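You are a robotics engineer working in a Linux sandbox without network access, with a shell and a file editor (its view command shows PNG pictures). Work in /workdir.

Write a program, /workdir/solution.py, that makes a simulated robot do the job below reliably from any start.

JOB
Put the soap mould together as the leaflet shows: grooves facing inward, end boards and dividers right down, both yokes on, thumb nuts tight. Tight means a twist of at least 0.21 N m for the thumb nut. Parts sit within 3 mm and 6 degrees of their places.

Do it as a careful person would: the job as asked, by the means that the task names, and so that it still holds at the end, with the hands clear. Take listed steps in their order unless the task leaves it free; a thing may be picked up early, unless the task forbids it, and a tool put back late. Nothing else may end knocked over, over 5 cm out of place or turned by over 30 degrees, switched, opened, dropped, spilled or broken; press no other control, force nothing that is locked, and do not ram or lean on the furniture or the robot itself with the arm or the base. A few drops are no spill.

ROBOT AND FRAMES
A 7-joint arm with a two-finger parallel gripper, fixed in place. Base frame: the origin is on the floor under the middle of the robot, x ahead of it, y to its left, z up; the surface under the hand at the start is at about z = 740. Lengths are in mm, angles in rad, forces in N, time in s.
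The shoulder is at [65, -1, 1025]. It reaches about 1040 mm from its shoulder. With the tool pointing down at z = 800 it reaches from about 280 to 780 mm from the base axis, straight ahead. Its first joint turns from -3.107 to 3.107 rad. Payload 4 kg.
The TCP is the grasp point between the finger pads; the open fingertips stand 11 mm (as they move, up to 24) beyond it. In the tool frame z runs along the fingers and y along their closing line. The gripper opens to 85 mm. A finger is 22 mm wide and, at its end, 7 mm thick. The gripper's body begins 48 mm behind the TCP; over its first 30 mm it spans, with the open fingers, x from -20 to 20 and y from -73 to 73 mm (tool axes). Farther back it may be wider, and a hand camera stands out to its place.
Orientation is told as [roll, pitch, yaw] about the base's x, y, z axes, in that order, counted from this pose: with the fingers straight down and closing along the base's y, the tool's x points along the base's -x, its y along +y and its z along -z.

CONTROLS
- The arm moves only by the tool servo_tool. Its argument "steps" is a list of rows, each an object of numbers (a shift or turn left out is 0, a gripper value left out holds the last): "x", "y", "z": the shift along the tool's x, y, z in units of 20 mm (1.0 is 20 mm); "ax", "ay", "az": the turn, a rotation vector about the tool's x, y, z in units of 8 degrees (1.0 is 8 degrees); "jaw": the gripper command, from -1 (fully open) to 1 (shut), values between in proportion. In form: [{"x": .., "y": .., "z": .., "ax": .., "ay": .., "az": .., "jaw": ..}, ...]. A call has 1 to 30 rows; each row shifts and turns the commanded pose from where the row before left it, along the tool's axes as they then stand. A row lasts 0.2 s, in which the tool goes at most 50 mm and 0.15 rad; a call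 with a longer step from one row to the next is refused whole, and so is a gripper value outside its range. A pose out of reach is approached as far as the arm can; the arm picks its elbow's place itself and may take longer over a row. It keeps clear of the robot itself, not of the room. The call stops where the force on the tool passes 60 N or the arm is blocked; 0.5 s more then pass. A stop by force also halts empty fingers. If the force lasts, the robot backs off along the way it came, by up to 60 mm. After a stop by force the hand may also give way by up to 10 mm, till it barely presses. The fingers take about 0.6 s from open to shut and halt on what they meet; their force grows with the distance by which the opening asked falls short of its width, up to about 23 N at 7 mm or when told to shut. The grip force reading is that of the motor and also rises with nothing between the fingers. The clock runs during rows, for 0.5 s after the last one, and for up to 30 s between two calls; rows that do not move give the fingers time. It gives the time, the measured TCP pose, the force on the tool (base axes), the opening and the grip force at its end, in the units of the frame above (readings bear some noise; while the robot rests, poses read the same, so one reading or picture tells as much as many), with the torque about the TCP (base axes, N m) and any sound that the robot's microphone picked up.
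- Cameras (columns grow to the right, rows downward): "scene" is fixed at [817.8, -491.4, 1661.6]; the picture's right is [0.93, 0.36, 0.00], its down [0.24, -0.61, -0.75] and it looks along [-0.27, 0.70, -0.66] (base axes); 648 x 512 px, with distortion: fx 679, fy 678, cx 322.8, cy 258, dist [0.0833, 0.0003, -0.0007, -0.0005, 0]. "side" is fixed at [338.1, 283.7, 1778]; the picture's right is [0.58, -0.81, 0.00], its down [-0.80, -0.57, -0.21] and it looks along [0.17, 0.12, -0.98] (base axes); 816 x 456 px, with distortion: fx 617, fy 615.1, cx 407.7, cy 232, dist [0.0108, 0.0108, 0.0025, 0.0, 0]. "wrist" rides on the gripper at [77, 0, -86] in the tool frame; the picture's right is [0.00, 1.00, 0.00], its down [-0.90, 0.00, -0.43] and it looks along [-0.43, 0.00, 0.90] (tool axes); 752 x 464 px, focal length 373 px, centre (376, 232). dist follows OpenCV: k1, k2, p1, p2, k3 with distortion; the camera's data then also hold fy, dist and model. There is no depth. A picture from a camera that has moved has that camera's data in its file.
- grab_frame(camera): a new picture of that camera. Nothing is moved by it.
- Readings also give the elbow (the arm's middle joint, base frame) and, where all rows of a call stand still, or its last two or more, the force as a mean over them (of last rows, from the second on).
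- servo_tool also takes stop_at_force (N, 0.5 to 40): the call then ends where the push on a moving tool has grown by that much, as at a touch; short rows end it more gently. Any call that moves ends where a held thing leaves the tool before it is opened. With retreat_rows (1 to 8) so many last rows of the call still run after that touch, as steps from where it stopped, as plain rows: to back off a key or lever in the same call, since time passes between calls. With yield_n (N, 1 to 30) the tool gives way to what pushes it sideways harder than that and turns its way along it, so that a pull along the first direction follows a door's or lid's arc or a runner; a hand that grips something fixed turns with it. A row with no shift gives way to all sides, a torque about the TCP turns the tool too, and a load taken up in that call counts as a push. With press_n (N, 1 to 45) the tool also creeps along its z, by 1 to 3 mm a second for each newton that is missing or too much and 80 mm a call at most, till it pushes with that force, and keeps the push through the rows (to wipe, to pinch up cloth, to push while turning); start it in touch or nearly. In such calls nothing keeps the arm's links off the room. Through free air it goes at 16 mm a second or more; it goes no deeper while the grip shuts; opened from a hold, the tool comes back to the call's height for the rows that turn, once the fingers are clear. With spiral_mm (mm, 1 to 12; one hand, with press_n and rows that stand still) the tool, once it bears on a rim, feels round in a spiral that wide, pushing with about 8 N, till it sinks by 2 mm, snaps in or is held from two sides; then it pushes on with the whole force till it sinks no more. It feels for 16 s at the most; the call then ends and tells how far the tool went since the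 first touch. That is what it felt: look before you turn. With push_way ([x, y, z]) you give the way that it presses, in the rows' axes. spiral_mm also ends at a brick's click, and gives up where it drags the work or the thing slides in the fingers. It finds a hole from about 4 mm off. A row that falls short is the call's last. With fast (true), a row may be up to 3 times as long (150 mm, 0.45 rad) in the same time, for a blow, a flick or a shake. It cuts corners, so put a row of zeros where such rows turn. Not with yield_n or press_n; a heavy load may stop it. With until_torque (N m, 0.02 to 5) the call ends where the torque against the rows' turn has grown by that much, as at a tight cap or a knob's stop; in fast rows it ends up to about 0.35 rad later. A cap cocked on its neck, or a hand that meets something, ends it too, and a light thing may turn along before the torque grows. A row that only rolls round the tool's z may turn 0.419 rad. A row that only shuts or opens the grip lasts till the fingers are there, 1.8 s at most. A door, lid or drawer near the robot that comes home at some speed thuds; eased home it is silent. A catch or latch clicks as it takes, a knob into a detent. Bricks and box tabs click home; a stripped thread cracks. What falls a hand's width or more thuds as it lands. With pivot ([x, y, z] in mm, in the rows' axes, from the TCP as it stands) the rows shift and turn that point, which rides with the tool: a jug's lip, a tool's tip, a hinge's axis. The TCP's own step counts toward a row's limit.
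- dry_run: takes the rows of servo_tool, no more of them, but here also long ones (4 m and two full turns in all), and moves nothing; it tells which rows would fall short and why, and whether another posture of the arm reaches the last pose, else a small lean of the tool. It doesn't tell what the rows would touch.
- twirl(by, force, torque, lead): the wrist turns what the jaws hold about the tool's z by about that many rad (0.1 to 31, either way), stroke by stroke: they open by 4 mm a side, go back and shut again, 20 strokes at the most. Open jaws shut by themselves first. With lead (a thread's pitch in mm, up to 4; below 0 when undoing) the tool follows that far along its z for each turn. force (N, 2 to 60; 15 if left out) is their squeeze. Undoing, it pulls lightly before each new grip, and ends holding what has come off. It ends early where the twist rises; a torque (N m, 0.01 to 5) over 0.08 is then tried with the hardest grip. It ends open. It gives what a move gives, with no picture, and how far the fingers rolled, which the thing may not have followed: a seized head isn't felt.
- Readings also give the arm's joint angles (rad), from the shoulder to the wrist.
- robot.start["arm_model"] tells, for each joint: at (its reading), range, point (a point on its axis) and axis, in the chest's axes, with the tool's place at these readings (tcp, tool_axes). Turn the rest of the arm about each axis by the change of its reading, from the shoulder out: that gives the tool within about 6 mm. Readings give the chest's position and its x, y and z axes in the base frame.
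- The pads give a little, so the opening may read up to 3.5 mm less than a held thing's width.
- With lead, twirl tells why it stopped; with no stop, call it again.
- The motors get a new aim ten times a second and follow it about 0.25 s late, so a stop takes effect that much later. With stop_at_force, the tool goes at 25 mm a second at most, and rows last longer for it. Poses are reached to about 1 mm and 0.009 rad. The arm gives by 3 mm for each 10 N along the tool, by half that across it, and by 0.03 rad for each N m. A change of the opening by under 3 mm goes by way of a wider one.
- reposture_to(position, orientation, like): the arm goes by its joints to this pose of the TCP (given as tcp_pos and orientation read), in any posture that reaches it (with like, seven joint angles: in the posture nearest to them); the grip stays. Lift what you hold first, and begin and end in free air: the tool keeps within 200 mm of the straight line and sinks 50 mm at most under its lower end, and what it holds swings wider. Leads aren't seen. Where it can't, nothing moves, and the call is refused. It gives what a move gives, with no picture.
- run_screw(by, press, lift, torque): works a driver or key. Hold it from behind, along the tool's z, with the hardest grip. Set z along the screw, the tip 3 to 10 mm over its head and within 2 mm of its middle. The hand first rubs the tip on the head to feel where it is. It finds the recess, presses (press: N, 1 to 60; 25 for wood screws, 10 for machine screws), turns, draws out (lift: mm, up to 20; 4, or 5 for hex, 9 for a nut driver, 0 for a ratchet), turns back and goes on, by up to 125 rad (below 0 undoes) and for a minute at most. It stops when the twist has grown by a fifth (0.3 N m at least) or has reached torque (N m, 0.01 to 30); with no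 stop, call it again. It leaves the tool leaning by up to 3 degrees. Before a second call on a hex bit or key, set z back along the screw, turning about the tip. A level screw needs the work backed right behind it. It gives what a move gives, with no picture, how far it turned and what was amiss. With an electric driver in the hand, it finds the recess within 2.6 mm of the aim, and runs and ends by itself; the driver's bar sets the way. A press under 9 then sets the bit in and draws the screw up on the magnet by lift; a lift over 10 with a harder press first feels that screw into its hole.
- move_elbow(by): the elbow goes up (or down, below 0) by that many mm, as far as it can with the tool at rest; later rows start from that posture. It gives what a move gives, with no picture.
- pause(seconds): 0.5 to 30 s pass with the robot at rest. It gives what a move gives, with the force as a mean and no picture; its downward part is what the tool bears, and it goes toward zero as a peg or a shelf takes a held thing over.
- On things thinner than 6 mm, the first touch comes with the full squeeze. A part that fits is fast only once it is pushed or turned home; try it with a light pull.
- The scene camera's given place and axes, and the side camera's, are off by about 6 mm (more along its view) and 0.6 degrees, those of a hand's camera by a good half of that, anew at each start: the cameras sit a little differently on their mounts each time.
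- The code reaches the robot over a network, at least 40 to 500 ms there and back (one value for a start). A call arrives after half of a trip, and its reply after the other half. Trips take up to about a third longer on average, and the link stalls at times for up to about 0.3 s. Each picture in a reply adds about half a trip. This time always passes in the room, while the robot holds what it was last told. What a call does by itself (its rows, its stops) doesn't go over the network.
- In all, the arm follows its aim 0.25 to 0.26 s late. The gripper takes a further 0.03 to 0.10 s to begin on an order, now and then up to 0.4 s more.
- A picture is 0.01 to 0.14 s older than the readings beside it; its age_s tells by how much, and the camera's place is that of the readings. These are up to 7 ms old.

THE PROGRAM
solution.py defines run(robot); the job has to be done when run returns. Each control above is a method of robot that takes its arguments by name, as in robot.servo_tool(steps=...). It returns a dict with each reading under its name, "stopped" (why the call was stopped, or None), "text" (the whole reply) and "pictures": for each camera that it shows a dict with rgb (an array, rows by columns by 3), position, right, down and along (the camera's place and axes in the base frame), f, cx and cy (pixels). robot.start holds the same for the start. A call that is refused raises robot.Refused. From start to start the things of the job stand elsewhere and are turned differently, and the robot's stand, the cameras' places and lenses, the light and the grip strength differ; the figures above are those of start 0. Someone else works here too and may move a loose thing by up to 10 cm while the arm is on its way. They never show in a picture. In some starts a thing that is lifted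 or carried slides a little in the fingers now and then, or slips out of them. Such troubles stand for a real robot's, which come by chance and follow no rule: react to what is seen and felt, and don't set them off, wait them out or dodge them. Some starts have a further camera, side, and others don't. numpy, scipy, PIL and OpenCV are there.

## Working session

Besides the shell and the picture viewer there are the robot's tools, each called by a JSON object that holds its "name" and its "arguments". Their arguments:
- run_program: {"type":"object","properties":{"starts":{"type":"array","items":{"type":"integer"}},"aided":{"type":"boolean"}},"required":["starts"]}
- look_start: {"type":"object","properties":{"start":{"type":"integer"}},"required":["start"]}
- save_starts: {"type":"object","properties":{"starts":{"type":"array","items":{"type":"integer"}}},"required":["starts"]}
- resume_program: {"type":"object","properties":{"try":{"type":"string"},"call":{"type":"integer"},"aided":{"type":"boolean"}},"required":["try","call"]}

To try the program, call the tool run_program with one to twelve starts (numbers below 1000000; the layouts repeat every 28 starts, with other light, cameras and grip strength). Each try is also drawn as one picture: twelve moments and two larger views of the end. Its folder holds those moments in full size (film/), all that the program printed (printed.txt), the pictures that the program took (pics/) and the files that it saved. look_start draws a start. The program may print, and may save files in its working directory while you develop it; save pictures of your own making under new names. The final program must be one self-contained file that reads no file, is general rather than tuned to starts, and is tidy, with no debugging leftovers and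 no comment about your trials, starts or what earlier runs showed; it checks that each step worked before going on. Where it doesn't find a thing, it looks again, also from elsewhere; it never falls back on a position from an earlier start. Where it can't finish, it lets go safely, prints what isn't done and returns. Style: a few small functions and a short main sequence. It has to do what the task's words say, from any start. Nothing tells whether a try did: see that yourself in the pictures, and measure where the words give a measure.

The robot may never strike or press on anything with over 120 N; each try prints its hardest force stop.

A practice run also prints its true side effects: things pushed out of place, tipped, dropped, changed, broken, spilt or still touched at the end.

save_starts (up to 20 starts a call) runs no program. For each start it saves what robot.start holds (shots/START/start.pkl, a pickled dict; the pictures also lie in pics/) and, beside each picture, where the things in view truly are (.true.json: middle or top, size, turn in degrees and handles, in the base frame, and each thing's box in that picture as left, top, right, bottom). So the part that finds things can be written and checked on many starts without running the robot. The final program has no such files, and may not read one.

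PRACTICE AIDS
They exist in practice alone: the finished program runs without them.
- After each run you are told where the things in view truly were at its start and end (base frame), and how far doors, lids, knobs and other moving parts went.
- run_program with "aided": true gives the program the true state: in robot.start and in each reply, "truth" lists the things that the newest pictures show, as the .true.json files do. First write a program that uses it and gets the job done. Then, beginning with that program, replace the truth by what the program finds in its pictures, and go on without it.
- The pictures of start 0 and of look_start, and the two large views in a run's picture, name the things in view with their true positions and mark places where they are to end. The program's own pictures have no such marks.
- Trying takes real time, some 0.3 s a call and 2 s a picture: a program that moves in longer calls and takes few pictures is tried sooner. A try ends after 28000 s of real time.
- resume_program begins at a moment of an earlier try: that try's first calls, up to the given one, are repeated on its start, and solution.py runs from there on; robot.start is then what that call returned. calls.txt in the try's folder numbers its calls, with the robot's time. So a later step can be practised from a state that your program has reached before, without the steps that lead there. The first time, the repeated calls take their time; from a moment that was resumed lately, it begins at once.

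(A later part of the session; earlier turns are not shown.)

```bash
cd /workdir; wc -l src/*.py; cat dev/build.sh; cat src/a_geometry.py src/b_shapes.py
```

```text
   75 src/a_geometry.py
  177 src/b_shapes.py
  222 src/c_vision.py
  183 src/d_arm.py
  207 src/e_find.py
  225 src/f_handle.py
  118 src/g_main.py
 1207 total
#!/bin/bash
cd /workdir; cat dev/drop.py dev/x3_body.py > dev/x3.py; cat src/*.py dev/rec.py dev/$1.py > solution.py; python3 dev/lint.py solution.py
"""Put the soap mould together: sides, end boards, dividers, yokes, thumb nuts.

Parts are found by fitting edge models to the hand camera's pictures and set in by feel.
Lengths are in mm, angles in rad, forces in N. A pose is a 4 x 4 matrix in the base frame.
"""
import collections
import copy
import functools
import itertools
import types

import cv2
import numpy as np
from numpy.linalg import inv, norm
from scipy.spatial.transform import Rotation

UP = np.array([0.0, 0.0, 1.0])
BENCH = 740.0                    # height of the bench top
RACK = BENCH + 12                # height of the boards that hold the wooden parts
SLOT_Y, SLOT_DEPTH = 36.0, 8.0   # the mould's frame lies in the middle of the base's top face
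END_X, DIVIDER_X, STUD_X = 64.1, 21.5, 90.0
STUD_TOP = 72.0
WALL = 55.0                      # height of sides, end boards and dividers
PITCH = 1.25                     # of the studs' thread


class Trouble(Exception):
    """A step did not work."""


# ---------------------------------------------------------------- poses

def pose(at=(0, 0, 0), turn=(0, 0, 0)):
    T = np.eye(4)
    T[:3, :3], T[:3, 3] = cv2.Rodrigues(np.array(turn, float))[0], at
    return T


def shift(x=0.0, y=0.0, z=0.0):
    return pose((x, y, z))


def spin(x=0.0, y=0.0, z=0.0):
    return pose(turn=(x, y, z))


def placed(T, at):
    """The attitude of T at another point."""
    return shift(*(np.asarray(at) - T[:3, 3])) @ T


def apply(T, points):
    return np.asarray(points, float) @ T[:3, :3].T + T[:3, 3]


def turn_of(T):
    return Rotation.from_matrix(T[:3, :3]).as_rotvec()


def heading(v):
    return np.arctan2(v[1], v[0])


def tilt_of(T):
    return np.arccos(np.clip(T[2, 2], -1, 1))


def wrap(angle):
    return (angle + np.pi) % (2 * np.pi) - np.pi


def unit(v):
    return v / np.maximum(norm(v, axis=-1, keepdims=True), 1e-9)


# ---------------------------------------------------------------- models of the parts

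def loop(corners):
    return list(zip(corners, corners[1:] + corners[:1]))


def oblong(x0, x1, y0, y1, z):
    return loop([(x0, y0, z), (x1, y0, z), (x1, y1, z), (x0, y1, z)])


def outline(length, width):
    return oblong(-length / 2, length / 2, -width / 2, width / 2, 0)


def ring(radius, z, sides=16, x=0.0):
    angles = np.arange(sides) * 2 * np.pi / sides
    return loop([(x + radius * np.cos(a), radius * np.sin(a), z) for a in angles])


def cage(lower, upper):
    """Two outlines and the edges between their corners."""
    return lower + upper + [(a[0], b[0]) for a, b in zip(lower, upper)]


def prism(outline, top):
    """The convex solid over an outline, as half-spaces (normals, offsets)."""
    a, b = np.array(outline, float).transpose(1, 0, 2)
    normals = unit(np.cross(b - a, UP))
    return np.vstack([normals, UP, -UP]), np.r_[(normals * a).sum(1), top, -a[0, 2]]


def block(x0, x1, y0, y1, z0, z1):
    return prism(oblong(x0, x1, y0, y1, z0), z1)


def dots(lines, step, least=1):
    """Points along the lines, and the lines' directions at them."""
    points, ways = [], []
    for a, b in np.array(lines, float):
        count = max(least, round(norm(b - a) / step))
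        points += [a + (b - a) * (i + 0.5) / count for i in range(count)]
        ways += [unit(b - a)] * count
    return np.array(points), np.array(ways)


class Shape:
    """A thing's edges and convex solids. Its frame lies in the middle of its top face, x along its length."""

    def __init__(self, name, size, lines, solids, step, pinch=0.0, folds=2, sure=0.6):
        self.name, self.size, self.lines, self.solids = name, np.array(size, float), lines, solids
        self.points, self.ways = dots(lines, step)
        self.middle = np.array([0, 0, -self.size[2] / 2])
        self.pinch = pinch                                                # how far under the top it is held
        self.sure = sure                                                  # the least score of a true fit
        self.alike = [spin(z=2 * np.pi * k / folds) for k in range(folds)]    # turns that leave it as it is

    def counting(self, counts):
        """The shape with each of its edge points counted so many times."""
        shape = copy.copy(self)
        shape.points, shape.ways = (np.repeat(a, counts, 0) for a in (self.points, self.ways))
        return shape

    def top(self, T):
        """Only the edges of the faces that look upward at the pose T."""
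        axis = np.argmax(np.abs(T[2, :3]))
        heights = self.points[:, axis] * np.sign(T[2, axis])
        return self.counting((heights > heights.max() - (7.5 if T[2, 2] < -0.7 else 0.5)) & (self.ways[:, axis] == 0))

    def favouring(self, way, times):
        """The shape with more weight on the edges that run that way."""
        return self.counting(np.where(np.abs(self.ways @ way) > 0.9, times, 1))


def plate(name, width, pinch):
    """An end board or a divider. Its two lower corners are cut off."""
    corners = [(33.5, 0), (33.5, 2 - WALL), (31.5, -WALL), (-31.5, -WALL), (-33.5, 2 - WALL), (-33.5, 0)]
    lines = cage(*[loop([(x, y, z) for x, z in corners]) for y in (-width / 2, width / 2)])
    return Shape(name, (67, width, WALL), lines, [block(-33.5, 33.5, -width / 2, width / 2, -WALL, 0)], 1.5, pinch)


def rack(length, slots):
    """A board with two rows of slots, each slot given by its ends and its width."""
    lines = outline(length, 200)
    lines += [line for a, b, width in slots for y in (0, 55) for line in oblong(a, b, y - width / 2, y + width / 2, 0)]
    return Shape("rack", (length, 200, 12), lines, [block(-length / 2, length / 2, -100, 100, -12, 0)], 4)


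def mould_base():
    lines, solids = outline(250, 130), [block(-125, 125, -65, 65, -30, 0)]
    for sign in (-1, 1):
        lines += ring(3, STUD_TOP, 12, sign * STUD_X)
        solids.append(prism(ring(4, 0, 8, sign * STUD_X), STUD_TOP))
    return Shape("mould base", (250, 130, 30), lines, solids, 3)


def grooved_side():
    """The grooves face +y."""
    lines = cage(oblong(-105, 105, -6, 2, -WALL), oblong(-105, 105, -6, 2, 0))
    solids = [block(-105, 105, -6, 2, -WALL, 0)]
    cuts = [-105, -END_X - 4.4, -END_X + 4.4, -DIVIDER_X - 2.4, -DIVIDER_X + 2.4]
    cuts += [-x for x in cuts[::-1]]
    for a, b in zip(cuts[::2], cuts[1::2]):
        lines += oblong(a + 1.5, b - 1.5, 2, 6, 0)[1:] + [((a, 6, -WALL), (b, 6, -WALL))]
        lines += [((x, 6, -WALL), (x, 6, -4)) for x in (a, b)]
        solids += [block(a, b, 2, 6, -WALL, -3), block(a + 1.5, b - 1.5, 2, 6, -WALL, 0)]
    return Shape("grooved side", (210, 12, WALL), lines, solids, 2.5, pinch=20, folds=1)


def clamp_yoke():
    lines = oblong(-52, 52, -11, 11, 0) + oblong(-42.5, 42.5, -11, 11, -10) + ring(5, 0) + ring(5, -10)
    solids = [block(-52, 52, -11, 11, -10, 0)]
    for a, b in ((-52, -45), (45, 52)):
        feet = oblong(a, b, -11, 11, -17)
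        lines += feet + [(p, (*p[:2], 0 if abs(p[0]) == 52 else -10)) for p, _ in feet]
        solids.append(block(a, b, -11, 11, -17, -10))
    return Shape("clamp yoke", (104, 22, 17), lines, solids, 2, pinch=5, sure=0.57)


def thumb_nut():
    lines = cage(ring(14.6, -10.3, 10), ring(14.6, 0, 10)) + ring(4.5, 0) + ring(8, -15) + ring(4.5, -15)
    solids = [prism(ring(14.6, -10.3, 10), 0), prism(ring(8, -15), -10.3)]
    return Shape("thumb nut", (30, 28.5, 15), lines, solids, 1.5, pinch=5, folds=10, sure=0.52)


BASE, SIDE, YOKE, NUT = mould_base(), grooved_side(), clamp_yoke(), thumb_nut()
END, DIVIDER = plate("end board", 8, 7), plate("divider", 4, 18)
BOARDS = (SIDE, END, DIVIDER)
LONG_RACK, SQUARE_RACK = rack(250, [(-106, 106, 14)]), rack(200, [(-84.5, -15.5, 10), (15, 84, 6)])

# What the hand keeps out of, in the mould's frame: the wall at the bench's end and the leaflet that leans behind.
ROOM = types.SimpleNamespace(solids=[block(-2000, -565, -2000, 2000, -100, 2000),
                                     (np.array([(0, -0.9, 0.43), UP]), np.array([-195, 250]))])


def reach_of_tips(opening):
    """How far the fingertips stand beyond the TCP; they swing on links of 57 mm."""
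    return np.sqrt(57.15 ** 2 - (opening / 2 - 5.4) ** 2) - 32.5


def finger_solids(opening):
    tip, y = reach_of_tips(opening), opening / 2
    boxes = [(12, y, y + 9, tip - 40, tip + 1), (20, y + 3, y + 36, -70, tip - 34)]
    return [block(-x, x, *sorted((s * a, s * b)), z0, z1) for x, a, b, z0, z1 in boxes for s in (-1, 1)]


@functools.lru_cache(64)
def hand_points(opening):
    """Points on the outside of the fingers, the gripper and its camera, in the tool frame."""
    tip, y, wide = reach_of_tips(opening), opening / 2, 62 + opening / 8
    cuts = [(11, y, y + 7.5, tip - d) for d in (0, 4, 8)] + [(13, y, y + 12, tip - d) for d in range(14, 40, 5)]
    cuts += [(19, y, y + 26, tip - 48), (20, y, y + 34, tip - 60), (20, 0, wide, -65), (38, 0, wide, -90)]
    half = dots([line for x, a, b, z in cuts for line in oblong(-x, x, a, b, z)], 4)[0]
    half = np.vstack([half, [(x, b, tip) for x in (-11, 11) for b in (y, y + 7.5)]])
    camera = dots([((x, -48, -72), (x, 48, -72)) for x in np.linspace(50, 105, 11)], 5.5)[0]
    wrist = dots(ring(48, -150) + ring(50, -300), 10)[0]
    return np.vstack([half, half * [1, -1, 1], camera, wrist])


def clearance(points, things):
    """About how far each point stays from the bench and from the things (shape, pose)."""
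    room = [points[:, 2] - BENCH]
    for shape, T in things:
        local = apply(inv(T), points)
        room += [(normals @ local.T - offsets[:, None]).max(0) for normals, offsets in shape.solids]
    return np.min(room, 0)


def hidden(points, eye, solids):
    """Which points the solids hide from the eye."""
    out = np.zeros(len(points), bool)
    for normals, offsets in solids:
        room, rate = offsets[:, None] - 0.15 - normals @ points.T, normals @ (eye - points).T
        t = room / np.where(np.abs(rate) < 1e-9, 1e-9, rate)
        out |= np.where(rate < 0, t, 0).max(0) < np.where(rate >= 0, t, 1).min(0)
    return out
```

```bash
cd /workdir; cat src/f_handle.py
```

```text
# ---------------------------------------------------------------- handling parts

# start, goal: the part's poses; grasp: the tool's pose in the part's frame; play: how much wider the fingers open
Plan = collections.namedtuple("Plan", "start grasp width play goal")

PROP = 0.73    # the slope at which a fallen side is leant on the base
NUDGES = [(0, 0), (0, 1), (0, -1), (1, 0), (-1, 0), (1, 1), (-1, -1), (1, -1), (-1, 1)]


def holds_of(shape, T, seating):
    """(frame, width, places along its x, depths with their costs) of the ways to hold the part that lies at T.

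    The fingers close along the frame's y and reach down its z. For seating only the usual hold will do."""
    places = {YOKE: (0, 14, -14, 29, -29), SIDE: (0,) if seating else (0, 45, -45, 85, -85)}.get(shape, (0,))
    depths, face_up = ((8, 0), (5, 0.8), (3, 2), (1, 5), (-4, 6))[:4 + (shape is SIDE)], spin(x=-np.sign(T[2, 1]) * np.pi / 2)
    if shape is YOKE and abs(T[2, 1]) > 0.7:
        yield shift(z=-shape.pinch) @ face_up @ shift(z=6), 10, places, depths
    elif shape is YOKE and T[2, 2] < -0.7:    # feet up it is held near an end, so that it can swing past the hand
        yield shift(z=-13), shape.size[1], (29, -29), depths
    else:
        yield shift(z=-shape.pinch), shape.size[1], places, depths
    if shape is NUT and T[2, 2] < -0.7:
        yield spin(x=np.pi) @ shift(z=1.5), shape.size[1], places, None
    if shape in BOARDS and not seating:
        yield shift(*shape.middle), shape.size[1], places, ((0, 1), (-8, 2), (-16, 3))
        rim = shift(*shape.middle) @ face_up @ shift(z=shape.size[1] / 2 - {SIDE: 4.5, END: 6.5, DIVIDER: 3.7}[shape])
        yield rim, WALL, places, None
        if shape is not SIDE:
            yield rim @ spin(z=np.pi / 2), shape.size[0], places, None


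def grasps_of(shape, T, seating):
    """(cost, plan without a goal) for the ways to take the part at T."""
    for frame, width, places, depths in holds_of(shape, T, seating):
        for along, side, lean in itertools.product(places, (0, np.pi), np.arange(-31, 32) / 10):
            corner = 0 if depths else 11 * np.sin(lean)    # at a rim it is the fingertips' corner that reaches down
            rise = abs(corner) * (1 - abs(corner) / 11)
            grasp = frame @ hand_pose((along, 0, rise), side, lean) @ shift(corner, 0, -reach_of_tips(width))
            effort = strain(T @ grasp) + abs(along) / 14 if depths or abs(lean) < 1 else np.inf
            for (depth, cost), play in itertools.product(depths or [(0, 0)], (12, 7)) if effort < np.inf else ():
                yield effort + cost + (play < 12), Plan(T, grasp @ shift(z=depth), width, play, None)


def crowding(tool, opening, things):
    """The cost of having the hand there; infinite where it would touch one of the things."""
    room = clearance(apply(tool, hand_points(opening)), things).min()
    return max(0.0, 2.5 - room) ** 2 if room > 0 else np.inf


def plan_for(shape, T, goals, things, missed, seating=False):
    """The easiest way to bring the part at T to one of the goals with the hand clear of the things, or None.

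    Grips like those that missed before are the last choice."""
    turns = shape.alike[:max(1, len(shape.alike) // 2)]
    options = [option for turn in turns for option in grasps_of(shape, T @ turn, seating)]
    best, choice = np.inf, None
    for cost, plan in sorted(options, key=lambda option: option[0]):
        if cost >= best:
            break
        cost += crowding(plan.start @ plan.grasp, plan.width + plan.play, things)
        cost += 10 * sum(np.less(apart(plan.start @ plan.grasp, tool), (10, 0.4)).all() for tool in missed)
        for goal in [goal @ inv(T) @ plan.start for goal in goals if cost < best]:
            total = cost + strain(goal @ plan.grasp)
            if total < best:
                total += crowding(goal @ plan.grasp, plan.width + 3, things)
            if total < best:
                best, choice = total, plan._replace(goal=goal)
    return choice


def on_bench(shape, attitudes, mould):
    """Poses in those attitudes, at any heading, on the free bench before the mould."""
    poses, gap = [], 7 * (shape is NUT)    # leaning fingers reach lower than a nut
    for attitude, yaw in itertools.product(attitudes, np.arange(12) * np.pi / 6):
        T = mould @ pose((0, -160, 0), (0, 0, yaw)) @ placed(attitude, (0, 0, 0)) @ shift(*-shape.middle)
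        poses.append(shift(z=BENCH + gap - apply(T, shape.points)[:, 2].min()) @ T)
    return [T for T in poses if apply(inv(mould) @ T, shape.points)[:, 1].max() < -80]


def propped(mould):
    """Poses of a side that leans on the base's front edge, top upward."""
    foot = mould @ shift(0, -65 - 30 / np.tan(PROP), -30) @ spin(x=PROP - np.pi / 2) @ shift(0, -6, WALL)
    return [foot, foot @ REVERSED]


def ways_out(shape, T, mould):
    """Lists of poses, the best first, in which to set down a part that can't go to its seat as it lies."""
    if shape in BOARDS:
        yield on_bench(shape, [UPRIGHT], mould)
        yield propped(mould) if shape is SIDE else []
        turns = np.outer([0.5, -0.5], T[:3, 0]) if T[2, 2] < -0.8 else []
    elif T[2, 2] < -0.8:
        turns = np.outer([1.9, -1.9], T[:3, 1])
    else:
        turns = [unit(np.cross(T[:3, 2], UP)) * min(tilt_of(T), 0.96)]
    yield on_bench(shape, [spin(*turn) @ T for turn in turns], mould)    # let go, it tips over the rest of the way


def pick_up(arm, shape, plan, built):
    """Take the part, after a last look from close by."""
    arm.left = plan.start
    arm.travel(plan.start @ plan.grasp @ shift(z=-55))
    slack = np.abs(plan.start[:3, :3].T) @ [[3, 0.005], [3, 0.005], [0.3, 0.03]]
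    floor = floor_of(shape) * (tilt_of(plan.start) < 0.3)
    T, score = best_fit(shape, [plan.start], [arm.view()], slack.T.ravel(), (6, 4, 2, 1), built, floor)
    note("  hover", show(T), score)
    if score < shape.sure - 0.2:
        raise Trouble("the %s is not where it was seen" % shape.name)
    goal = T @ plan.grasp
    arm.grip(plan.width + plan.play)
    arm.settle(goal @ shift(z=-shape.pinch - 16))
    blocked = not arm.move(goal, 4, stop_at_force=4) and apart(arm.tool, goal)[0] > 3
    if not blocked:
        arm.grip(0)
    note("  gripped", blocked, brief(arm.reading))
    if blocked or not -3.5 < arm.opening - plan.width < 2:
        let_go(arm, plan.width + plan.play)
        raise Trouble("the fingers missed the %s" % shape.name)
    error = inv(arm.tool) @ goal    # the pads leave only the errors in their own plane
    arm.held = pose(error[:3, 3] * [1, 0, 1], turn_of(error) * [0, 1, 0]) @ inv(plan.grasp)
    arm.load, arm.grip_width = shape, arm.opening
    arm.move(shift(z=20) @ arm.aim, 8)


def check_hold(arm, bumped):
    """Measure anew how the load sits between the fingers. It may have slid; after a bump it may have turned too."""
    shape = arm.load.favouring(arm.held[1, :3], round(100 / np.clip(arm.opening, 4, 8)))
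    views, T = [arm.view()], arm.tool @ arm.held
    upward, closing = np.abs(T[2, :3]), np.abs(arm.held[1, :3])
    guesses = [shift(z=-slide) @ T for slide in (0, 4, 8, 12, 16)]
    found, score = best_fit(shape, guesses, views, [*1 + 2 * upward - closing / 2, *0.003 - 0.0025 * closing], CLOSING)
    if bumped:
        guesses = [arm.tool @ spin(y=turn) @ arm.held for turn in (-0.2, -0.1, 0, 0.1, 0.2)]
        turned, better = best_fit(shape, guesses, views, [*3 - 2.5 * closing, *0.003 + 0.1 * closing], CLOSING)
        if better > score + 0.08:
            found, score = turned, better
    note("  hold", (inv(T) @ found)[:3, 3], turn_of(inv(T) @ found) * 100, round(score, 2))
    if score > 0.35:
        arm.held = inv(arm.tool) @ found


def sink(arm, height, stride, force):
    """Lower the load toward that height till it meets the force. Gives the height that it came to."""
    arm.move(shift(z=height - (arm.tool @ arm.held)[2, 3]) @ arm.aim, stride, stop_at_force=force)
    return (arm.tool @ arm.held)[2, 3]


def wiggle(arm, angle):
    """Press the load down lightly and slide it to and fro. Gives the height that it came to."""
    swings = np.r_[1:4, 3:-4:-1, -3:1] * 1.1
    arm.follow([shift(*apply(spin(z=angle + turn), [swing, 0, 0])) @ arm.aim for turn in (0, np.pi / 2) for swing in swings],
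               press_n=3, push_way=(-arm.tool[2, :3]).tolist())
    return (arm.tool @ arm.held)[2, 3]


def lower_into(arm, seat, depth, nudge=1.3, on_stud=False):
    """Set the load into its seat by feel; it may first meet something `depth` above it. Where it does, try beside."""
    level, floor = spin(z=heading(seat[:, 0])), seat[2, 3]
    arm.travel(shift(z=depth + 20) @ seat @ inv(arm.held))
    for count, (x, y) in enumerate(NUDGES):
        arm.move(shift(z=floor + depth + 20 - (arm.tool @ arm.held)[2, 3]) @ arm.aim, 12)
        check_hold(arm, bumped=count > 0)
        arm.settle(shift(*apply(level, [nudge * x, nudge * y, depth + 3])) @ seat @ inv(arm.held))
        height = sink(arm, floor + depth - 5, 2, 3.5)
        entered = height < floor + depth - 1.5
        for force in (5, 9)[:2 - on_stud] if entered or count > 1 else ():
            if height > floor + 1.5:
                height = sink(arm, floor - 6, 4, force)
        note("  lowered", (x, y), entered, (inv(seat) @ arm.tool @ arm.held)[:3, 3], arm.reading["force"])
        for turn in range(5 if entered else 2) if on_stud else ():
            if height > floor + 2.5:
                height = wiggle(arm, turn * 0.8)
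                note("  wiggled", (inv(seat) @ arm.tool @ arm.held)[:3, 3], arm.reading["force"])
        if height < floor + min(depth / 2, 13):    # that far in, it drops the rest of the way
            return
    raise Trouble("the %s does not go into its place" % arm.load.name)


def let_go(arm, opening):
    arm.grip(opening)
    arm.move(arm.aim @ shift(z=-45), 15)
    arm.grip(85)


def carry(arm, shape, plan, built, depth, **options):
    """Carry the plan out. If the part doesn't go in, it is put back."""
    pick_up(arm, shape, plan, built)
    try:
        lower_into(arm, plan.goal, depth, **options)
    except Trouble:
        if arm.load:
            lower_into(arm, plan.start, SLOT_DEPTH)
        raise
    finally:
        let_go(arm, plan.width + 5)


def push_upright(arm, mould):
    """Push the foot of the side that leans on the base toward it, till the side stands."""
    before, against = (mould @ hand_pose((0, y, reach_of_tips(85) - 27), -np.pi / 2) for y in (-130, -90))
    arm.travel(before @ shift(z=-25))
    arm.move(before, 4, stop_at_force=4)
    arm.move(against, 2, stop_at_force=8)
    arm.move(before, 3)


def sight_in(arm, shape, seat, built, turns=(-0.7, 0.7)):
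    """The part's pose in the frame of its seat, or None if the pictures don't show it there."""
    views = [arm.look(seat[:3, 3], 190, bearing(seat[:3, 3]) + turn) for turn in turns]
    guesses = [shift(z=up) @ seat @ spin(z=turn) for up in (0, 7) for turn in (0, np.pi / 10)[:1 + (shape is NUT)]]
    guesses += [seat @ shift(z=-10) @ spin(x=np.pi)] * (shape is YOKE)
    T, score = best_fit(shape, guesses, views, [3, 3, 4, 0.05, 0.05, 0.1], CLOSING, built, BENCH + 31)
    note("  seated", (inv(seat) @ T)[:3, 3], turn_of(inv(seat) @ T) * 100, round(score, 2))
    return inv(seat) @ T if score > shape.sure - 0.15 else None


def seated(arm, shape, seat, built):
    """Whether pictures show the part in its seat. A board may lean as far as its groove lets it."""
    for turns in ((-0.7, 0.7), (-1.4, 0, 1.4)):
        T = sight_in(arm, shape, seat, built, turns)
        if T is not None and norm(apply(T, shape.middle) - shape.middle) < 2.8 and tilt_of(T) < 0.12:
            return True
    return False
```

```bash
cd /workdir; cat src/g_main.py; cat tmp/p1.py
```

```text
# ---------------------------------------------------------------- the job

# In the leaflet's order: the part, one of its two seats, how far above it the part enters, where to look first.
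STEPS = [(SIDE, shift(0, -SLOT_Y, WALL - SLOT_DEPTH), SLOT_DEPTH, (-280, -50)),
         (END, pose((END_X, 0, WALL), (0, 0, np.pi / 2)), WALL - SLOT_DEPTH, (270, -50)),
         (DIVIDER, pose((DIVIDER_X, 0, WALL), (0, 0, np.pi / 2)), WALL - SLOT_DEPTH, (270, -50)),
         (YOKE, pose((STUD_X, 0, 57), (0, 0, np.pi / 2)), 25, (-280, -50)),
         (NUT, shift(STUD_X, 0, 79.5), 7.5, (270, -50))]
NUT_HOME = 72.0                  # height of a nut's top when it bears on its yoke
TIGHT = 0.21                     # N m


def plan_onward(shape, T, seat, mould, things, missed):
    """A plan that brings the part to its seat, else one that leaves it more upright, or None."""
    plan = None
    if shape is NUT or tilt_of(T) < 0.8:
        plan = plan_for(shape, T, [seat @ turn for turn in shape.alike], things, missed, seating=True)
    for goals in ways_out(shape, T, mould):
        plan = plan or goals and plan_for(shape, T, goals, things, missed)
    return plan or None


def choose_plan(shape, T, seat, mould, things, missed):
    """A plan that takes the part onward, else one that lays it on the free bench so that it can be taken onward."""
    plan = plan_onward(shape, T, seat, mould, things, missed)
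    nearest = max(np.vstack([T[:3, :3].T, -T[:3, :3].T]), key=lambda axis: axis[2])
    level = spin(*unit(np.cross(nearest, UP)) * np.arccos(min(nearest[2], 1))) @ T
    if not plan:
        goals = [goal for goal in on_bench(shape, [level], mould) if plan_onward(shape, goal, seat, mould, things, [])]
        plan = plan_for(shape, T, goals, things, missed) or plan_for(shape, T, on_bench(shape, [T], mould), things, missed)
    if not plan:
        raise Trouble("the fingers have no room beside the %s" % shape.name)
    return plan


def add_part(arm, shape, seat, depth, near, built, racks):
    """Find a loose part and set it into the seat."""
    mould, missed = built[0][1], []
    for attempt in range(12):
        T, beside = find(arm, shape, built, racks, near, arm.left if attempt else None)
        plan = choose_plan(shape, T, seat, mould, built + beside + arm.room, missed)
        note("  plan", plan.grasp[:3, 3], plan.grasp[:3, 2], plan.width, show(inv(mould) @ plan.goal), len(arm.robot.log))
        try:
            if apart(plan.goal, seat)[0] < 1:
                carry(arm, shape, plan, built, depth, on_stud=shape in (YOKE, NUT))
            else:
                carry(arm, shape, plan, built, 20, nudge=50)
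                if shape is SIDE and any(np.allclose(plan.goal, T) for T in propped(mould)):
                    push_upright(arm, mould)
        except Trouble as trouble:
            print("Trying again:", trouble)
            note("TROUBLE", trouble, len(arm.robot.log), brief(arm.reading))
            missed.append(plan.start @ plan.grasp)
        if norm((arm.left - seat)[:2, 3]) < 30 and seated(arm, shape, seat, built):
            return
    raise Trouble("the %s could not be set in" % shape.name)


def run_down(arm, lowest):
    """Twirl the nut on till it takes the twist twice in a row. Tells whether it did."""
    stops = 0
    for count in range(9):
        arm.call("twirl", by=2 if stops or count > 2 else 15, lead=PITCH, torque=TIGHT + 0.08)
        note("  twirl", arm.reading["text"].split("]]")[-1].replace("\n", " "), arm.tool[2, 3] - lowest)
        stops = stops + 1 if "torque asked for" in str(arm.reading["stopped"]) else 0
        if stops == 2 or arm.tool[2, 3] < lowest:
            break
    return stops == 2


def tighten(arm, seat, built):
    """Run the nut down its stud till it is tight on the yoke. Tells whether it is."""
    home = placed(seat, np.r_[seat[:2, 3], built[0][1][2, 3] + NUT_HOME])
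    tips, opening = reach_of_tips(NUT.size[1]), NUT.size[1] + 12
    for _ in range(3):
        T = sight_in(arm, NUT, home, built)
        if T is None:
            return False
        nut = home @ pose((0, 0, max(T[2, 3], 0)), (0, 0, heading(T[:, 0])))
        goal = min((nut @ turn @ hand_pose((0, 0, tips - 11), 0) for turn in NUT.alike), key=strain)
        arm.travel(goal @ shift(z=-25))
        arm.grip(opening)
        arm.settle(goal @ shift(z=-15))
        arm.move(goal, 4, stop_at_force=5)
        tight = run_down(arm, home[2, 3] + tips - 13)
        let_go(arm, opening)
        if tight and seated(arm, NUT, home, built):
            return True
    return False


def assemble(arm, to_do):
    mould = find_base(arm)
    built, racks, arm.room = [(BASE, mould)], {}, [(ROOM, mould)]
    for shape, seat, depth, near in STEPS:
        for turn in (REVERSED, UPRIGHT):
            add_part(arm, shape, mould @ turn @ seat, depth, near, built, racks)
            built.append((shape, mould @ turn @ seat))
            to_do.pop(0)
    for _, seat in built[-2:]:
        if tighten(arm, seat, built[:-2]):
            to_do.pop(0)
    if to_do:
        raise Trouble("a thumb nut did not get tight")


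def run(robot):
    arm = Arm(robot)
    to_do = ["set in a " + step[0].name for step in STEPS for _ in range(2)] + ["tighten a thumb nut"] * 2
    try:
        assemble(arm, to_do)
        print("The mould is together and both thumb nuts are tight.")
    except Trouble as trouble:
        print("Stopped: %s. Not done: %s." % (trouble, "; ".join(to_do)))
    try:
        arm.travel(arm.lifted(arm.aim))
    except Trouble as trouble:
        print("The hand may not be clear:", trouble)
import sys; sys.path.insert(0,'dev')
from dbg import *
B=pose((446,-463,770),(0,0,np.radians(-135))); things=[(BASE,B),(ROOM,B)]
T=B@shift(0,-160,-30)@spin(x=np.pi)
O=sorted(grasps_of(NUT,T,False),key=lambda o:o[0])
print(len(O))
goals=next(ways_out(NUT,T,B)); print(len(goals))
for c,p in O:
    tool=p.start@p.grasp
    if p.play==12 and tool[2,2]>-0.65 and abs(p.grasp[2,3])>0:
        cr=crowding(tool,p.width+p.play,things)
        if cr<np.inf: print(round(c,1),p.grasp[:3,3],tool[:3,2],round(cr,1),[(round(strain(g@p.grasp),1),round(crowding(g@p.grasp,p.width+3,things),1),(g@p.grasp)[2,2].round(2)) for g in goals if strain(g@p.grasp)<np.inf][:3])
for sh,T in ((NUT,T),(NUT,B@shift(0,-160,-16)@spin(x=np.pi/2)),(NUT,B@shift(0,-160,-16)@spin(y=np.pi/2)@spin(z=0.314)),(NUT,B@shift(250,-130,-30)@spin(x=np.pi)),(YOKE,B@shift(0,-160,-30)@spin(x=np.pi)),(YOKE,B@shift(-400,-100,-30)@spin(x=np.pi)),(YOKE,B@shift(0,-160,-30)@spin(z=1.57)@spin(x=np.pi))):
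    t0=time.time(); p=choose_plan(sh,T,B@STEPS[4 if sh is NUT else 3][1],B,things,[]); print('P',sh.name,p.grasp[:3,3],(p.start@p.grasp)[:3,2],(p.goal@p.grasp)[:3,2],show(inv(B)@p.goal),round(time.time()-t0,1))
```

```bash
cd /workdir; cat src/d_arm.py
```

```text
# ---------------------------------------------------------------- the arm

SHOULDER = np.array([60.0, 0.0, 1025.0])
UPPER_ARM, FOREARM, WRIST = 420.8, 314.4, 309.5
STRETCH = 722.0                  # from the shoulder to the wrist at most
DOWN = spin(y=np.pi)             # the tool's attitude at orientation [0, 0, 0]
CLEAR = BENCH + 115              # the mould and its parts are lower than this


def hand_pose(at, side, lean=0.0):
    """Fingers down at a point, the camera toward the heading `side`, the wrist leaning away from it."""
    return pose(at, (0, 0, side + np.pi)) @ DOWN @ spin(y=lean)


def bearing(at):
    return heading(np.asarray(at)[:2] - SHOULDER[:2])


def wrist_of(T):
    """From the shoulder to the wrist."""
    return T[:3, 3] - WRIST * T[:3, 2] - SHOULDER


def joints_for(T):
    """The joint angles at a pose of the tool in the arm's usual posture, with the elbow up."""
    wrist = wrist_of(T)
    elbow = np.arccos(np.clip((wrist @ wrist - UPPER_ARM ** 2 - FOREARM ** 2) / (2 * UPPER_ARM * FOREARM), -1, 1))
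    pitch = np.arccos(unit(wrist)[2]) - np.arctan2(FOREARM * np.sin(elbow), UPPER_ARM + FOREARM * np.cos(elbow))
    hand = spin(y=-pitch - elbow) @ spin(z=-heading(wrist)) @ T
    return np.array([heading(wrist), pitch, 0, elbow, -heading(hand[:, 2]), tilt_of(hand), heading(hand[2])])


def swing_and_roll(T):
    """The tool's lean from straight down, and its camera's heading counted from straight away from the robot."""
    axis = np.array([T[1, 2], -T[0, 2], 0])
    swing = unit(axis) * np.arctan2(norm(axis), -T[2, 2])
    return swing, wrap(heading(spin(*-swing) @ T[:, 0]) - bearing(T[:3, 3]))


def strain(T):
    """How awkward a pose of the tool, and the way up from it, is for the arm; infinite where it can't be had."""
    (swing, roll), stretch = swing_and_roll(T), norm(wrist_of(T) + 30 * UP)
    if stretch > STRETCH or abs(roll) > 2.5 or norm(swing) > 1.05:
        return np.inf
    cost = 5 * swing @ swing + 0.15 * roll ** 2 + max(0.0, stretch + 20 - STRETCH) / 20
    for elbow, twist, bend, last in (joints_for(shift(z=up) @ T)[3:] for up in (0, 100)):
        backward = abs(twist) > 1.5 or bend < 0.3    # the wrist is straight or bent the other way
        if elbow > 2.35 or bend > 1.95 or (abs(roll) > 1.7 if backward else abs(last) > 2.93):
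            return np.inf
        cost += 1.5 * backward
    return cost


def path_to(start, goal, stride, last_joint):
    """Poses along a straight line, eased at both ends. The camera never swings past the last joint's stop."""
    (swing0, roll0), (swing1, roll1) = swing_and_roll(start), swing_and_roll(goal)
    roll0 = last_joint + wrap(roll0 - last_joint)
    roll1 = roll0 + wrap(roll1 - roll0) if abs(roll1) > 2.7 else roll1
    way, side = goal[:3, 3] - start[:3, 3], bearing(start[:3, 3]) + roll0
    roll = wrap(bearing(goal[:3, 3]) - bearing(start[:3, 3])) + roll1 - roll0
    count = int(max(norm(way) / stride, (abs(roll) + norm(swing1 - swing0)) / min(0.13, stride / 100))) + 1
    shares = np.r_[0.3, 0.7, np.ones(count - 1), 0.7, 0.3] if count > 1 else np.ones(1)
    return [pose(start[:3, 3] + s * way, swing0 + s * (swing1 - swing0)) @ hand_pose((0, 0, 0), side + s * roll)
            for s in np.cumsum(shares) / shares.sum()]


def row_of(step):
    values = np.r_[step[:3, 3] / 20, turn_of(step) / np.radians(8)]
    return dict(zip(("x", "y", "z", "ax", "ay", "az"), map(float, values)))


def apart(A, B):
    """The distance and the angle between two poses."""
    return norm((A - B)[:3, 3]), norm(turn_of(inv(A) @ B))


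class Arm:
    """The robot, with its last reading, its commanded pose, its camera's mount and what it holds."""

    def __init__(self, robot):
        self.robot, self.mount, self.room = robot, np.eye(4), []
        self.load, self.grip_width = None, 0.0
        self.held, self.left = np.eye(4), np.eye(4)    # the load in the tool frame, and where it last was in the room
        self.take(robot.start)
        self.aim = self.tool

    def take(self, reading):
        self.reading, self.opening = reading, reading["gripper_width"]
        self.tool = pose(reading["tcp_pos"], Rotation.from_euler("xyz", reading["orientation"]).as_rotvec()) @ DOWN

    def call(self, control, aim=None, **arguments):
        """Use one of the robot's controls. Tells whether the tool came to the aim."""
        try:
            self.take(getattr(self.robot, control)(**arguments))
        except self.robot.Refused as refusal:
            raise Trouble("%s was refused: %s" % (control, refusal))
        arrived = aim is not None and not self.reading["stopped"] and np.less(apart(aim, self.tool), (5, 0.04)).all()
        error = inv(aim) @ self.tool if arrived else None
        self.aim = aim @ pose(0.4 * error[:3, 3], 0.4 * turn_of(error)) if arrived else self.tool
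        self.left = self.tool @ self.held if self.load else self.left
        if self.load and (self.opening < self.grip_width - 2.5 or "left the tool" in str(self.reading["stopped"])):
            name, self.load = self.load.name, None
            raise Trouble("the %s slipped out of the fingers" % name)
        return arrived

    def follow(self, way, **options):
        rows = [row_of(inv(a) @ b) for a, b in zip([self.aim] + way, way)]
        return self.call("servo_tool", None if "press_n" in options else way[-1], steps=rows, **options)

    def move(self, goal, stride=40.0, high=False, **options):
        """Go straight to the goal; with `high`, over all things. Tells whether the arm went the whole way."""
        way = path_to(self.aim, goal, stride, self.reading["joint angles"][6]) + [goal]
        way = [self.lifted(T) for T in way] if high else way
        return all(self.follow(way[first:first + 30], **options) for first in range(0, len(way), 30))

    def settle(self, goal):
        """Go to a goal nearby and take out what the arm is off by."""
        for _ in range(3):
            self.move(goal, 10)
            if np.less(apart(self.tool, goal), (0.7, 0.008)).all():
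                break

    def grip(self, opening):
        """Set the opening, letting go of any load; 0 shuts with all the force."""
        self.load = None
        self.call("servo_tool", self.aim, steps=[{"jaw": float(np.clip(1 - opening / 42.5, -1, 1))}])

    def lifted(self, T):
        """T, raised till the hand and its load are clear of everything on the bench."""
        points = [hand_points(self.opening)] + ([apply(self.held, self.load.points)] if self.load else [])
        return shift(z=max(0.0, CLEAR - apply(T, np.vstack(points))[:, 2].min())) @ T

    def drawn_in(self, T):
        """T, drawn toward the robot till it is within reach and the hand is clear of the room's walls."""
        while norm((T[:3, 3] - SHOULDER)[:2]) > 300 and (
                norm(wrist_of(T)) > STRETCH or clearance(apply(T, hand_points(85)), self.room).min() < 0):
            T = shift(*(3 * unit((SHOULDER - T[:3, 3]) * [1, 1, 0]))) @ T
        return T

    def unwind(self):
        """Get back to the usual posture if the elbow has drifted or the wrist has flipped. Only in free air."""
        if abs(self.reading["joint angles"][2]) > 0.7:
            self.call("move_elbow", by=300)
        if abs(self.reading["joint angles"][4]) > 2.2:
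            T = spin(z=bearing(self.tool[:3, 3])) @ hand_pose((450, 0, CLEAR + 170), 0)
            self.move(placed(self.aim, T[:3, 3]))
            self.call("reposture_to", T, position=T[:3, 3].tolist(), like=joints_for(T).tolist(),
                      orientation=Rotation.from_matrix((T @ inv(DOWN))[:3, :3]).as_euler("xyz").tolist())

    def go(self, goal, high=False):
        """Move through free air, with a second go if the arm falls short."""
        if np.greater(apart(self.aim, goal), (1.5, 0.02)).any() and not self.move(goal, high=high):
            if high and not self.reading["stopped"]:
                self.unwind()
            if self.reading["stopped"] or not (self.move(goal, 25, high) or apart(self.tool, goal)[0] < 30):
                raise Trouble("the arm did not get where it was sent (%s)" % self.reading["stopped"])

    def travel(self, goal):
        """Go up, across and down to the goal."""
        self.go(self.drawn_in(self.lifted(self.aim)))
        self.go(self.drawn_in(self.lifted(goal)), high=True)
        self.unwind()
        self.go(self.drawn_in(self.lifted(goal)), high=True)
        self.go(goal)

    def view(self):
        picture = self.robot.grab_frame(camera="wrist")["pictures"]["wrist"]
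        return View(picture, self.mount, self.opening)

    def look(self, target, distance, side, lean=0.0):
        """Take a picture of the target from that far or more, with the camera toward the heading `side`."""
        side = bearing(target) + np.clip(wrap(side - bearing(target)), -2.3, 2.3)
        for lean in np.arange(lean, 0.6, 0.1):
            T = hand_pose((0, 0, 0), side, lean)
            sight = (T @ EYE)[:3, :3] @ unit(np.array([0, -0.1, 1]))
            T = shift(*(target - (T @ EYE)[:3, 3] - distance * sight)) @ T
            T = shift(*(sight * (self.lifted(T) - T)[2, 3] / sight[2])) @ T
            if norm(self.drawn_in(T) - T) < 30 or abs(wrap(side - bearing(target))) > 1.2:
                break
        self.travel(self.drawn_in(T))
        return self.view()
```

```bash
cd /workdir; cat src/e_find.py
```

```text
# ---------------------------------------------------------------- finding things

UPRIGHT, REVERSED = np.eye(4), spin(z=np.pi)
RACKED = RACK - SLOT_DEPTH + WALL
CLOSING = (7, 5, 3, 2, 1)    # how far, in px, a fit from close by looks for edges, round by round

# How things show from above: the width of the outline, its height, and the poses that go with it.
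OUTLINES = {
    SIDE: [(12, RACKED, [UPRIGHT, REVERSED])], END: [(8, RACKED, [UPRIGHT])], DIVIDER: [(4, RACKED, [UPRIGHT])],
    YOKE: [(22, BENCH + 23, [UPRIGHT]), (17, BENCH + 21, [spin(x=0.35), spin(x=-0.35)]),
           (10, BENCH + 24, [turn @ spin(x=np.pi / 2) @ shift(0, -11, 5) for turn in YOKE.alike])]}

# The attitudes in which parts may lie.
ATTITUDES = {
    SIDE: [UPRIGHT, REVERSED], END: [UPRIGHT], DIVIDER: [UPRIGHT],
    YOKE: [spin(x=roll) for roll in (0, 0.3, -0.3, np.pi / 2, -np.pi / 2, np.pi)] + [spin(y=0.13), spin(y=-0.13)],
    NUT: [spin(z=way * np.pi / 4) @ spin(y=tilt) @ spin(z=turn) for turn in (0, np.pi / 10)
          for tilt, ways in ((0, 1), (0.45, 8), (1.0, 8), (np.pi / 2, 8), (np.pi, 1)) for way in range(ways)]}

# Where to look from, in the mould's frame.
STATIONS = [(-280, -50), (270, -50), (-190, -120), (190, -130), (-380, -100), (370, -110), (0, -170), (0, 40)]


def peaks_of(image, grid, least, spacing):
    """The grid's points at the image's peaks, highest first."""
    peaks = np.argwhere(image >= np.maximum(cv2.dilate(image, np.ones((spacing, spacing))), least))
    return [grid[i, j] for i, j in sorted(peaks, key=lambda peak: -image[tuple(peak)])]


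def brown_patches(views):
    """Places at the height of the base's top that look brown in the views."""
    total = 0
    for view in views:
        image, valid, grid = view.from_above(np.array([0, 0, BENCH + 30]), 900, 5.0)
        red, green, blue = cv2.split(image)
        brown = np.clip((red / (green + 3) - 1.2) / 0.3, 0, 1) * (green > 0.85 * blue) * valid
        total += np.maximum(cv2.GaussianBlur(brown, (0, 0), 9) - 1.3 * cv2.GaussianBlur(brown, (0, 0), 25), 0)
    return peaks_of(total * (np.abs(norm(grid[..., :2], axis=-1) - 600) < 170), grid, 0.1, 41)


def brass_patches(views, centre, heights):
    """Places at one of the heights that look like brass in all the views."""
    layers, grids = [], []
    for height in heights:
        patches = []
        for view in views:
            image, valid, grid = view.from_above(np.r_[centre[:2], height], 220, 1.0)
            red, green, blue = cv2.split(image)
            brass = np.clip((np.minimum(red / 1.05, green) / (blue + 4) - 1.4) / 0.4, 0, 1) * valid
            patches.append(cv2.GaussianBlur(brass, (0, 0), 8) - cv2.GaussianBlur(brass, (0, 0), 20))
        layers.append(np.mean(patches, 0))
        grids.append(grid)
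    grid = np.take_along_axis(np.array(grids), np.argmax(layers, 0)[None, ..., None], 0)[0]
    return peaks_of(np.max(layers, 0), grid, 0.3 / len(views) ** 0.5, 25)


def best_fit(shape, guesses, views, slack, reaches, others=(), floor=0.0):
    """The pose that fits best, starting from each of the guesses, and its score."""
    def refined(T):
        if shape is not YOKE:
            return fit(shape, T, views, slack, reaches, others, floor)
        T, score = fit(shape.top(T), T, views, slack, reaches, others)    # its sides mirror the bench and hardly show
        return T, (score + fit(shape, T, views, slack, (2, 1), others)[1]) / 2
    return max(map(refined, guesses), key=lambda result: result[1])


def base_near(arm, place):
    """The base's pose, with y pointing away from the robot, or None. Calibrates the camera's mount on it."""
    views = [arm.look(place, 330, bearing(place), 0.3)]
    guesses = outline_search(views[0], place, outline(*BASE.size[:2]), 8, 2.0)
    if not guesses:
        return None
    T, score = best_fit(BASE, guesses, views, [10, 10, 5, 0.01, 0.01, 0.05], (6, 4, 2, 1))
    note("base first", show(T), score)
    if score > 0.5:
        T = placed(spin(z=heading(T[:, 0]) + np.pi * (T[:2, 1] @ T[:2, 3] < 0)), np.r_[T[:2, 3], place[2]])
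        views += [arm.look(T[:3, 3], 240, heading(T[:, 1]) + turn) for turn in (-np.pi / 2, 0, np.pi / 2)]
        T, score = fit(BASE, T, views, [10, 10, 1, 1e-4, 1e-4, 0.05], (12, 8, 5, 3, 2, 1, 1), calibrate=True)
        note("base", show(T), score)
        if score > 0.65:
            arm.mount = inv(views[0].given) @ views[0].camera
            return T


def find_base(arm):
    views, start = [View(picture) for picture in arm.robot.start["pictures"].values()], bearing(arm.tool[:3, 3])
    for turn in (0.0, -0.6, 0.4, None):
        for place in [place for place in brown_patches(views) if abs(wrap(bearing(place) - start)) < 1.2][:2]:
            T = base_near(arm, place)
            if T is not None:
                return T
        if turn is not None:
            arm.travel(hand_pose(apply(spin(z=start + turn), [420, 0, BENCH + 300]), start + turn, 0.6))
            views = [arm.view(), View(arm.robot.grab_frame(camera="scene")["pictures"]["scene"])]
    raise Trouble("the mould base was not found")


def floor_of(shape):
    """The height under which a loose part is hidden by its slot."""
    return RACK + 1 if shape in BOARDS else 0.0


def spot(shape, view, centre, built):
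    """Likely poses of the shape round about the centre, the best first."""
    if shape is NUT:
        return [shift(*place) @ shift(z=3) for place in brass_patches([view], centre, [RACK + 5])]
    found = []
    for width, height, poses in OUTLINES[shape]:
        for level in outline_search(view, np.r_[centre[:2], height], outline(shape.size[0], width), 12, 1.0, built):
            guesses, slack = [level @ T for T in poses], [4, 4, 3, 0.02, 0.02, 0.05]
            found.append(best_fit(shape, guesses, [view], slack, (3, 2, 1), built, floor_of(shape)))
    note("spot", shape.name, [round(float(s), 2) for _, s in sorted(found, key=lambda result: -result[1])[:5]])
    return [T for T, score in sorted(found, key=lambda result: -result[1]) if score > 0.4]


def examine(arm, shape, T, eye, built):
    """Look at a part, spotted from the eye, from two sides. Gives its pose and how well it fits."""
    at = apply(T, shape.middle)
    views = [arm.look(at, 190, bearing(at) + turn) for turn in (-0.8, 0.8)]
    give, rises = {NUT: 0.2, YOKE: 0.1}.get(shape, 0.05), (0,) if shape is NUT else (0, -8, 8)
    guesses = [pose(at + rise * (eye - at) / (eye - at)[2], (0, 0, heading(T[:, 0]))) @ attitude @ shift(*-shape.middle)
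               for attitude in ATTITUDES[shape] for rise in rises]
    return best_fit(shape, guesses, views, [4, 4, 4, give, give, give], CLOSING, built, floor_of(shape))


def loose(shape, T, built):
    """Whether a part can be at T, and is none of those already set in."""
    depth = -clearance(apply(T, shape.points), built)
    return depth.max() < 4.5 and np.mean(depth > -1) < 0.6


def racks_in(view, centre, mould):
    """The rack on that side of the mould as a list of (shape, pose), empty if the view doesn't show it."""
    rack, yaw = LONG_RACK if apply(inv(mould), centre)[0] < 0 else SQUARE_RACK, heading(mould[:, 0])
    levels = outline_search(view, np.r_[centre[:2], RACK], rack.lines, 1, 1.0, yaws=(yaw - 0.4, yaw + 0.4))
    fits = [fit(rack, T, [view], [4, 4, 0.01, 1e-4, 1e-4, 0.03], (3, 2, 1)) for T in levels]
    note("rack", [(show(T), score) for T, score in fits])
    return [(rack, T) for T, score in fits if score > 0.4]


def search(arm, shape, built, station):
    """A loose part that the view of this station shows and the rack beside it, or None."""
    mould = built[0][1]
    centre, tried = apply(mould, [*station, 0]), []
    view = arm.look(centre, 330, heading(mould[:, 1]), 0.3)
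    for T in [T for T in spot(shape, view, centre, built) if loose(shape, shift(z=8) @ T, built)][:5]:
        if all(norm((T - other)[:2, 3]) > 15 for other in tried):
            tried.append(T)
            T, score = examine(arm, shape, T, view.camera[:3, 3], built)
            note("examined", shape.name, show(T), score)
            if score > shape.sure and loose(shape, T, built):
                return T, racks_in(view, centre, mould)
    return None


def strays_in(views, shape, at, built):
    """The fits, best first, for a part that lies anyhow round about that point."""
    if shape is NUT:
        to_middle, turns = shift(z=5), ATTITUDES[NUT]
        places = [shift(*place) for place in brass_patches(views, at, BENCH + np.arange(10, 110, 6))[:3]]
    else:
        box = shape.size - (0, 0, 7 * (shape is YOKE))
        to_middle, turns = shift(z=box[2] / 2), [np.eye(4), *(spin(*np.pi * axis) for axis in np.eye(3))]
        places = box_search(views, box, built, at, 160 + box[0] / 2, 14)
    fits = []
    for T in places:
        T, score = best_fit(shape, [T @ turn @ to_middle for turn in turns], views, [4, 4, 4] + [0.15] * 3, CLOSING, built)
        if shape is not NUT and score > 0.45:
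            guesses = [T @ inv(to_middle) @ turn @ to_middle for turn in turns]
            T, score = best_fit(shape, guesses, views, [1, 1, 1] + [0.02] * 3, (2, 1), built)
        fits.append((T, score))
    return sorted([(T, score) for T, score in fits if loose(shape, T, built)], key=lambda result: -result[1])


def search_stray(arm, shape, built, racks, last, closer=True):
    """A part that has come down anyhow near the pose that it last had and the things beside it, or None."""
    at = np.r_[apply(last, shape.middle)[:2], BENCH + 30]
    views = [arm.look(at, 230, bearing(at) + turn) for turn in (-1.4, 0, 1.4)]
    fits = strays_in(views, shape, at, built)
    note("strays", shape.name, len(arm.robot.log), [(show(T), round(float(score), 2)) for T, score in fits[:3]])
    for T, score in [(T, score) for T, score in fits if score > shape.sure - 0.1 and loose(shape, T, racks)][:1]:
        if shape is SIDE and T[2, 1] < -0.7 and T[:3, 0] @ last[:3, 0] < 0:    # its back doesn't tell which edge is up
            T = T @ shift(z=-WALL) @ spin(y=np.pi)
        if closer and (score < shape.sure or norm((apply(T, shape.middle) - at)[:2]) > 80):
            return search_stray(arm, shape, built, racks, T, closer=False)
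        if score > shape.sure:
            return T, [(shape, other) for other, score in fits if score > 0.5 and norm((other - T)[:3, 3]) > 25
                       and loose(shape, T, [(shape, other)])]
    return None


def find(arm, shape, built, racks, near, last):
    """A loose part's pose and the things beside it. Racks that are seen are added to the list of them.

    The search begins where the hand last had a part, if it did, then near that place in the mould's frame."""
    mould, stations = built[0][1], sorted(STATIONS, key=lambda station: norm(np.subtract(station, near)))
    found = last is not None and search_stray(arm, shape, built, list(racks.items()), last)
    for station in stations:
        found = found or search(arm, shape, built, station)
    for station in stations:
        found = found or search_stray(arm, shape, built, list(racks.items()), mould @ shift(*station))
    if not found:
        raise Trouble("no loose %s was found" % shape.name)
    racks.update((other, T) for other, T in found[1] if other is not shape)
    return found[0], list(racks.items()) + [thing for thing in found[1] if thing[0] is shape]
```

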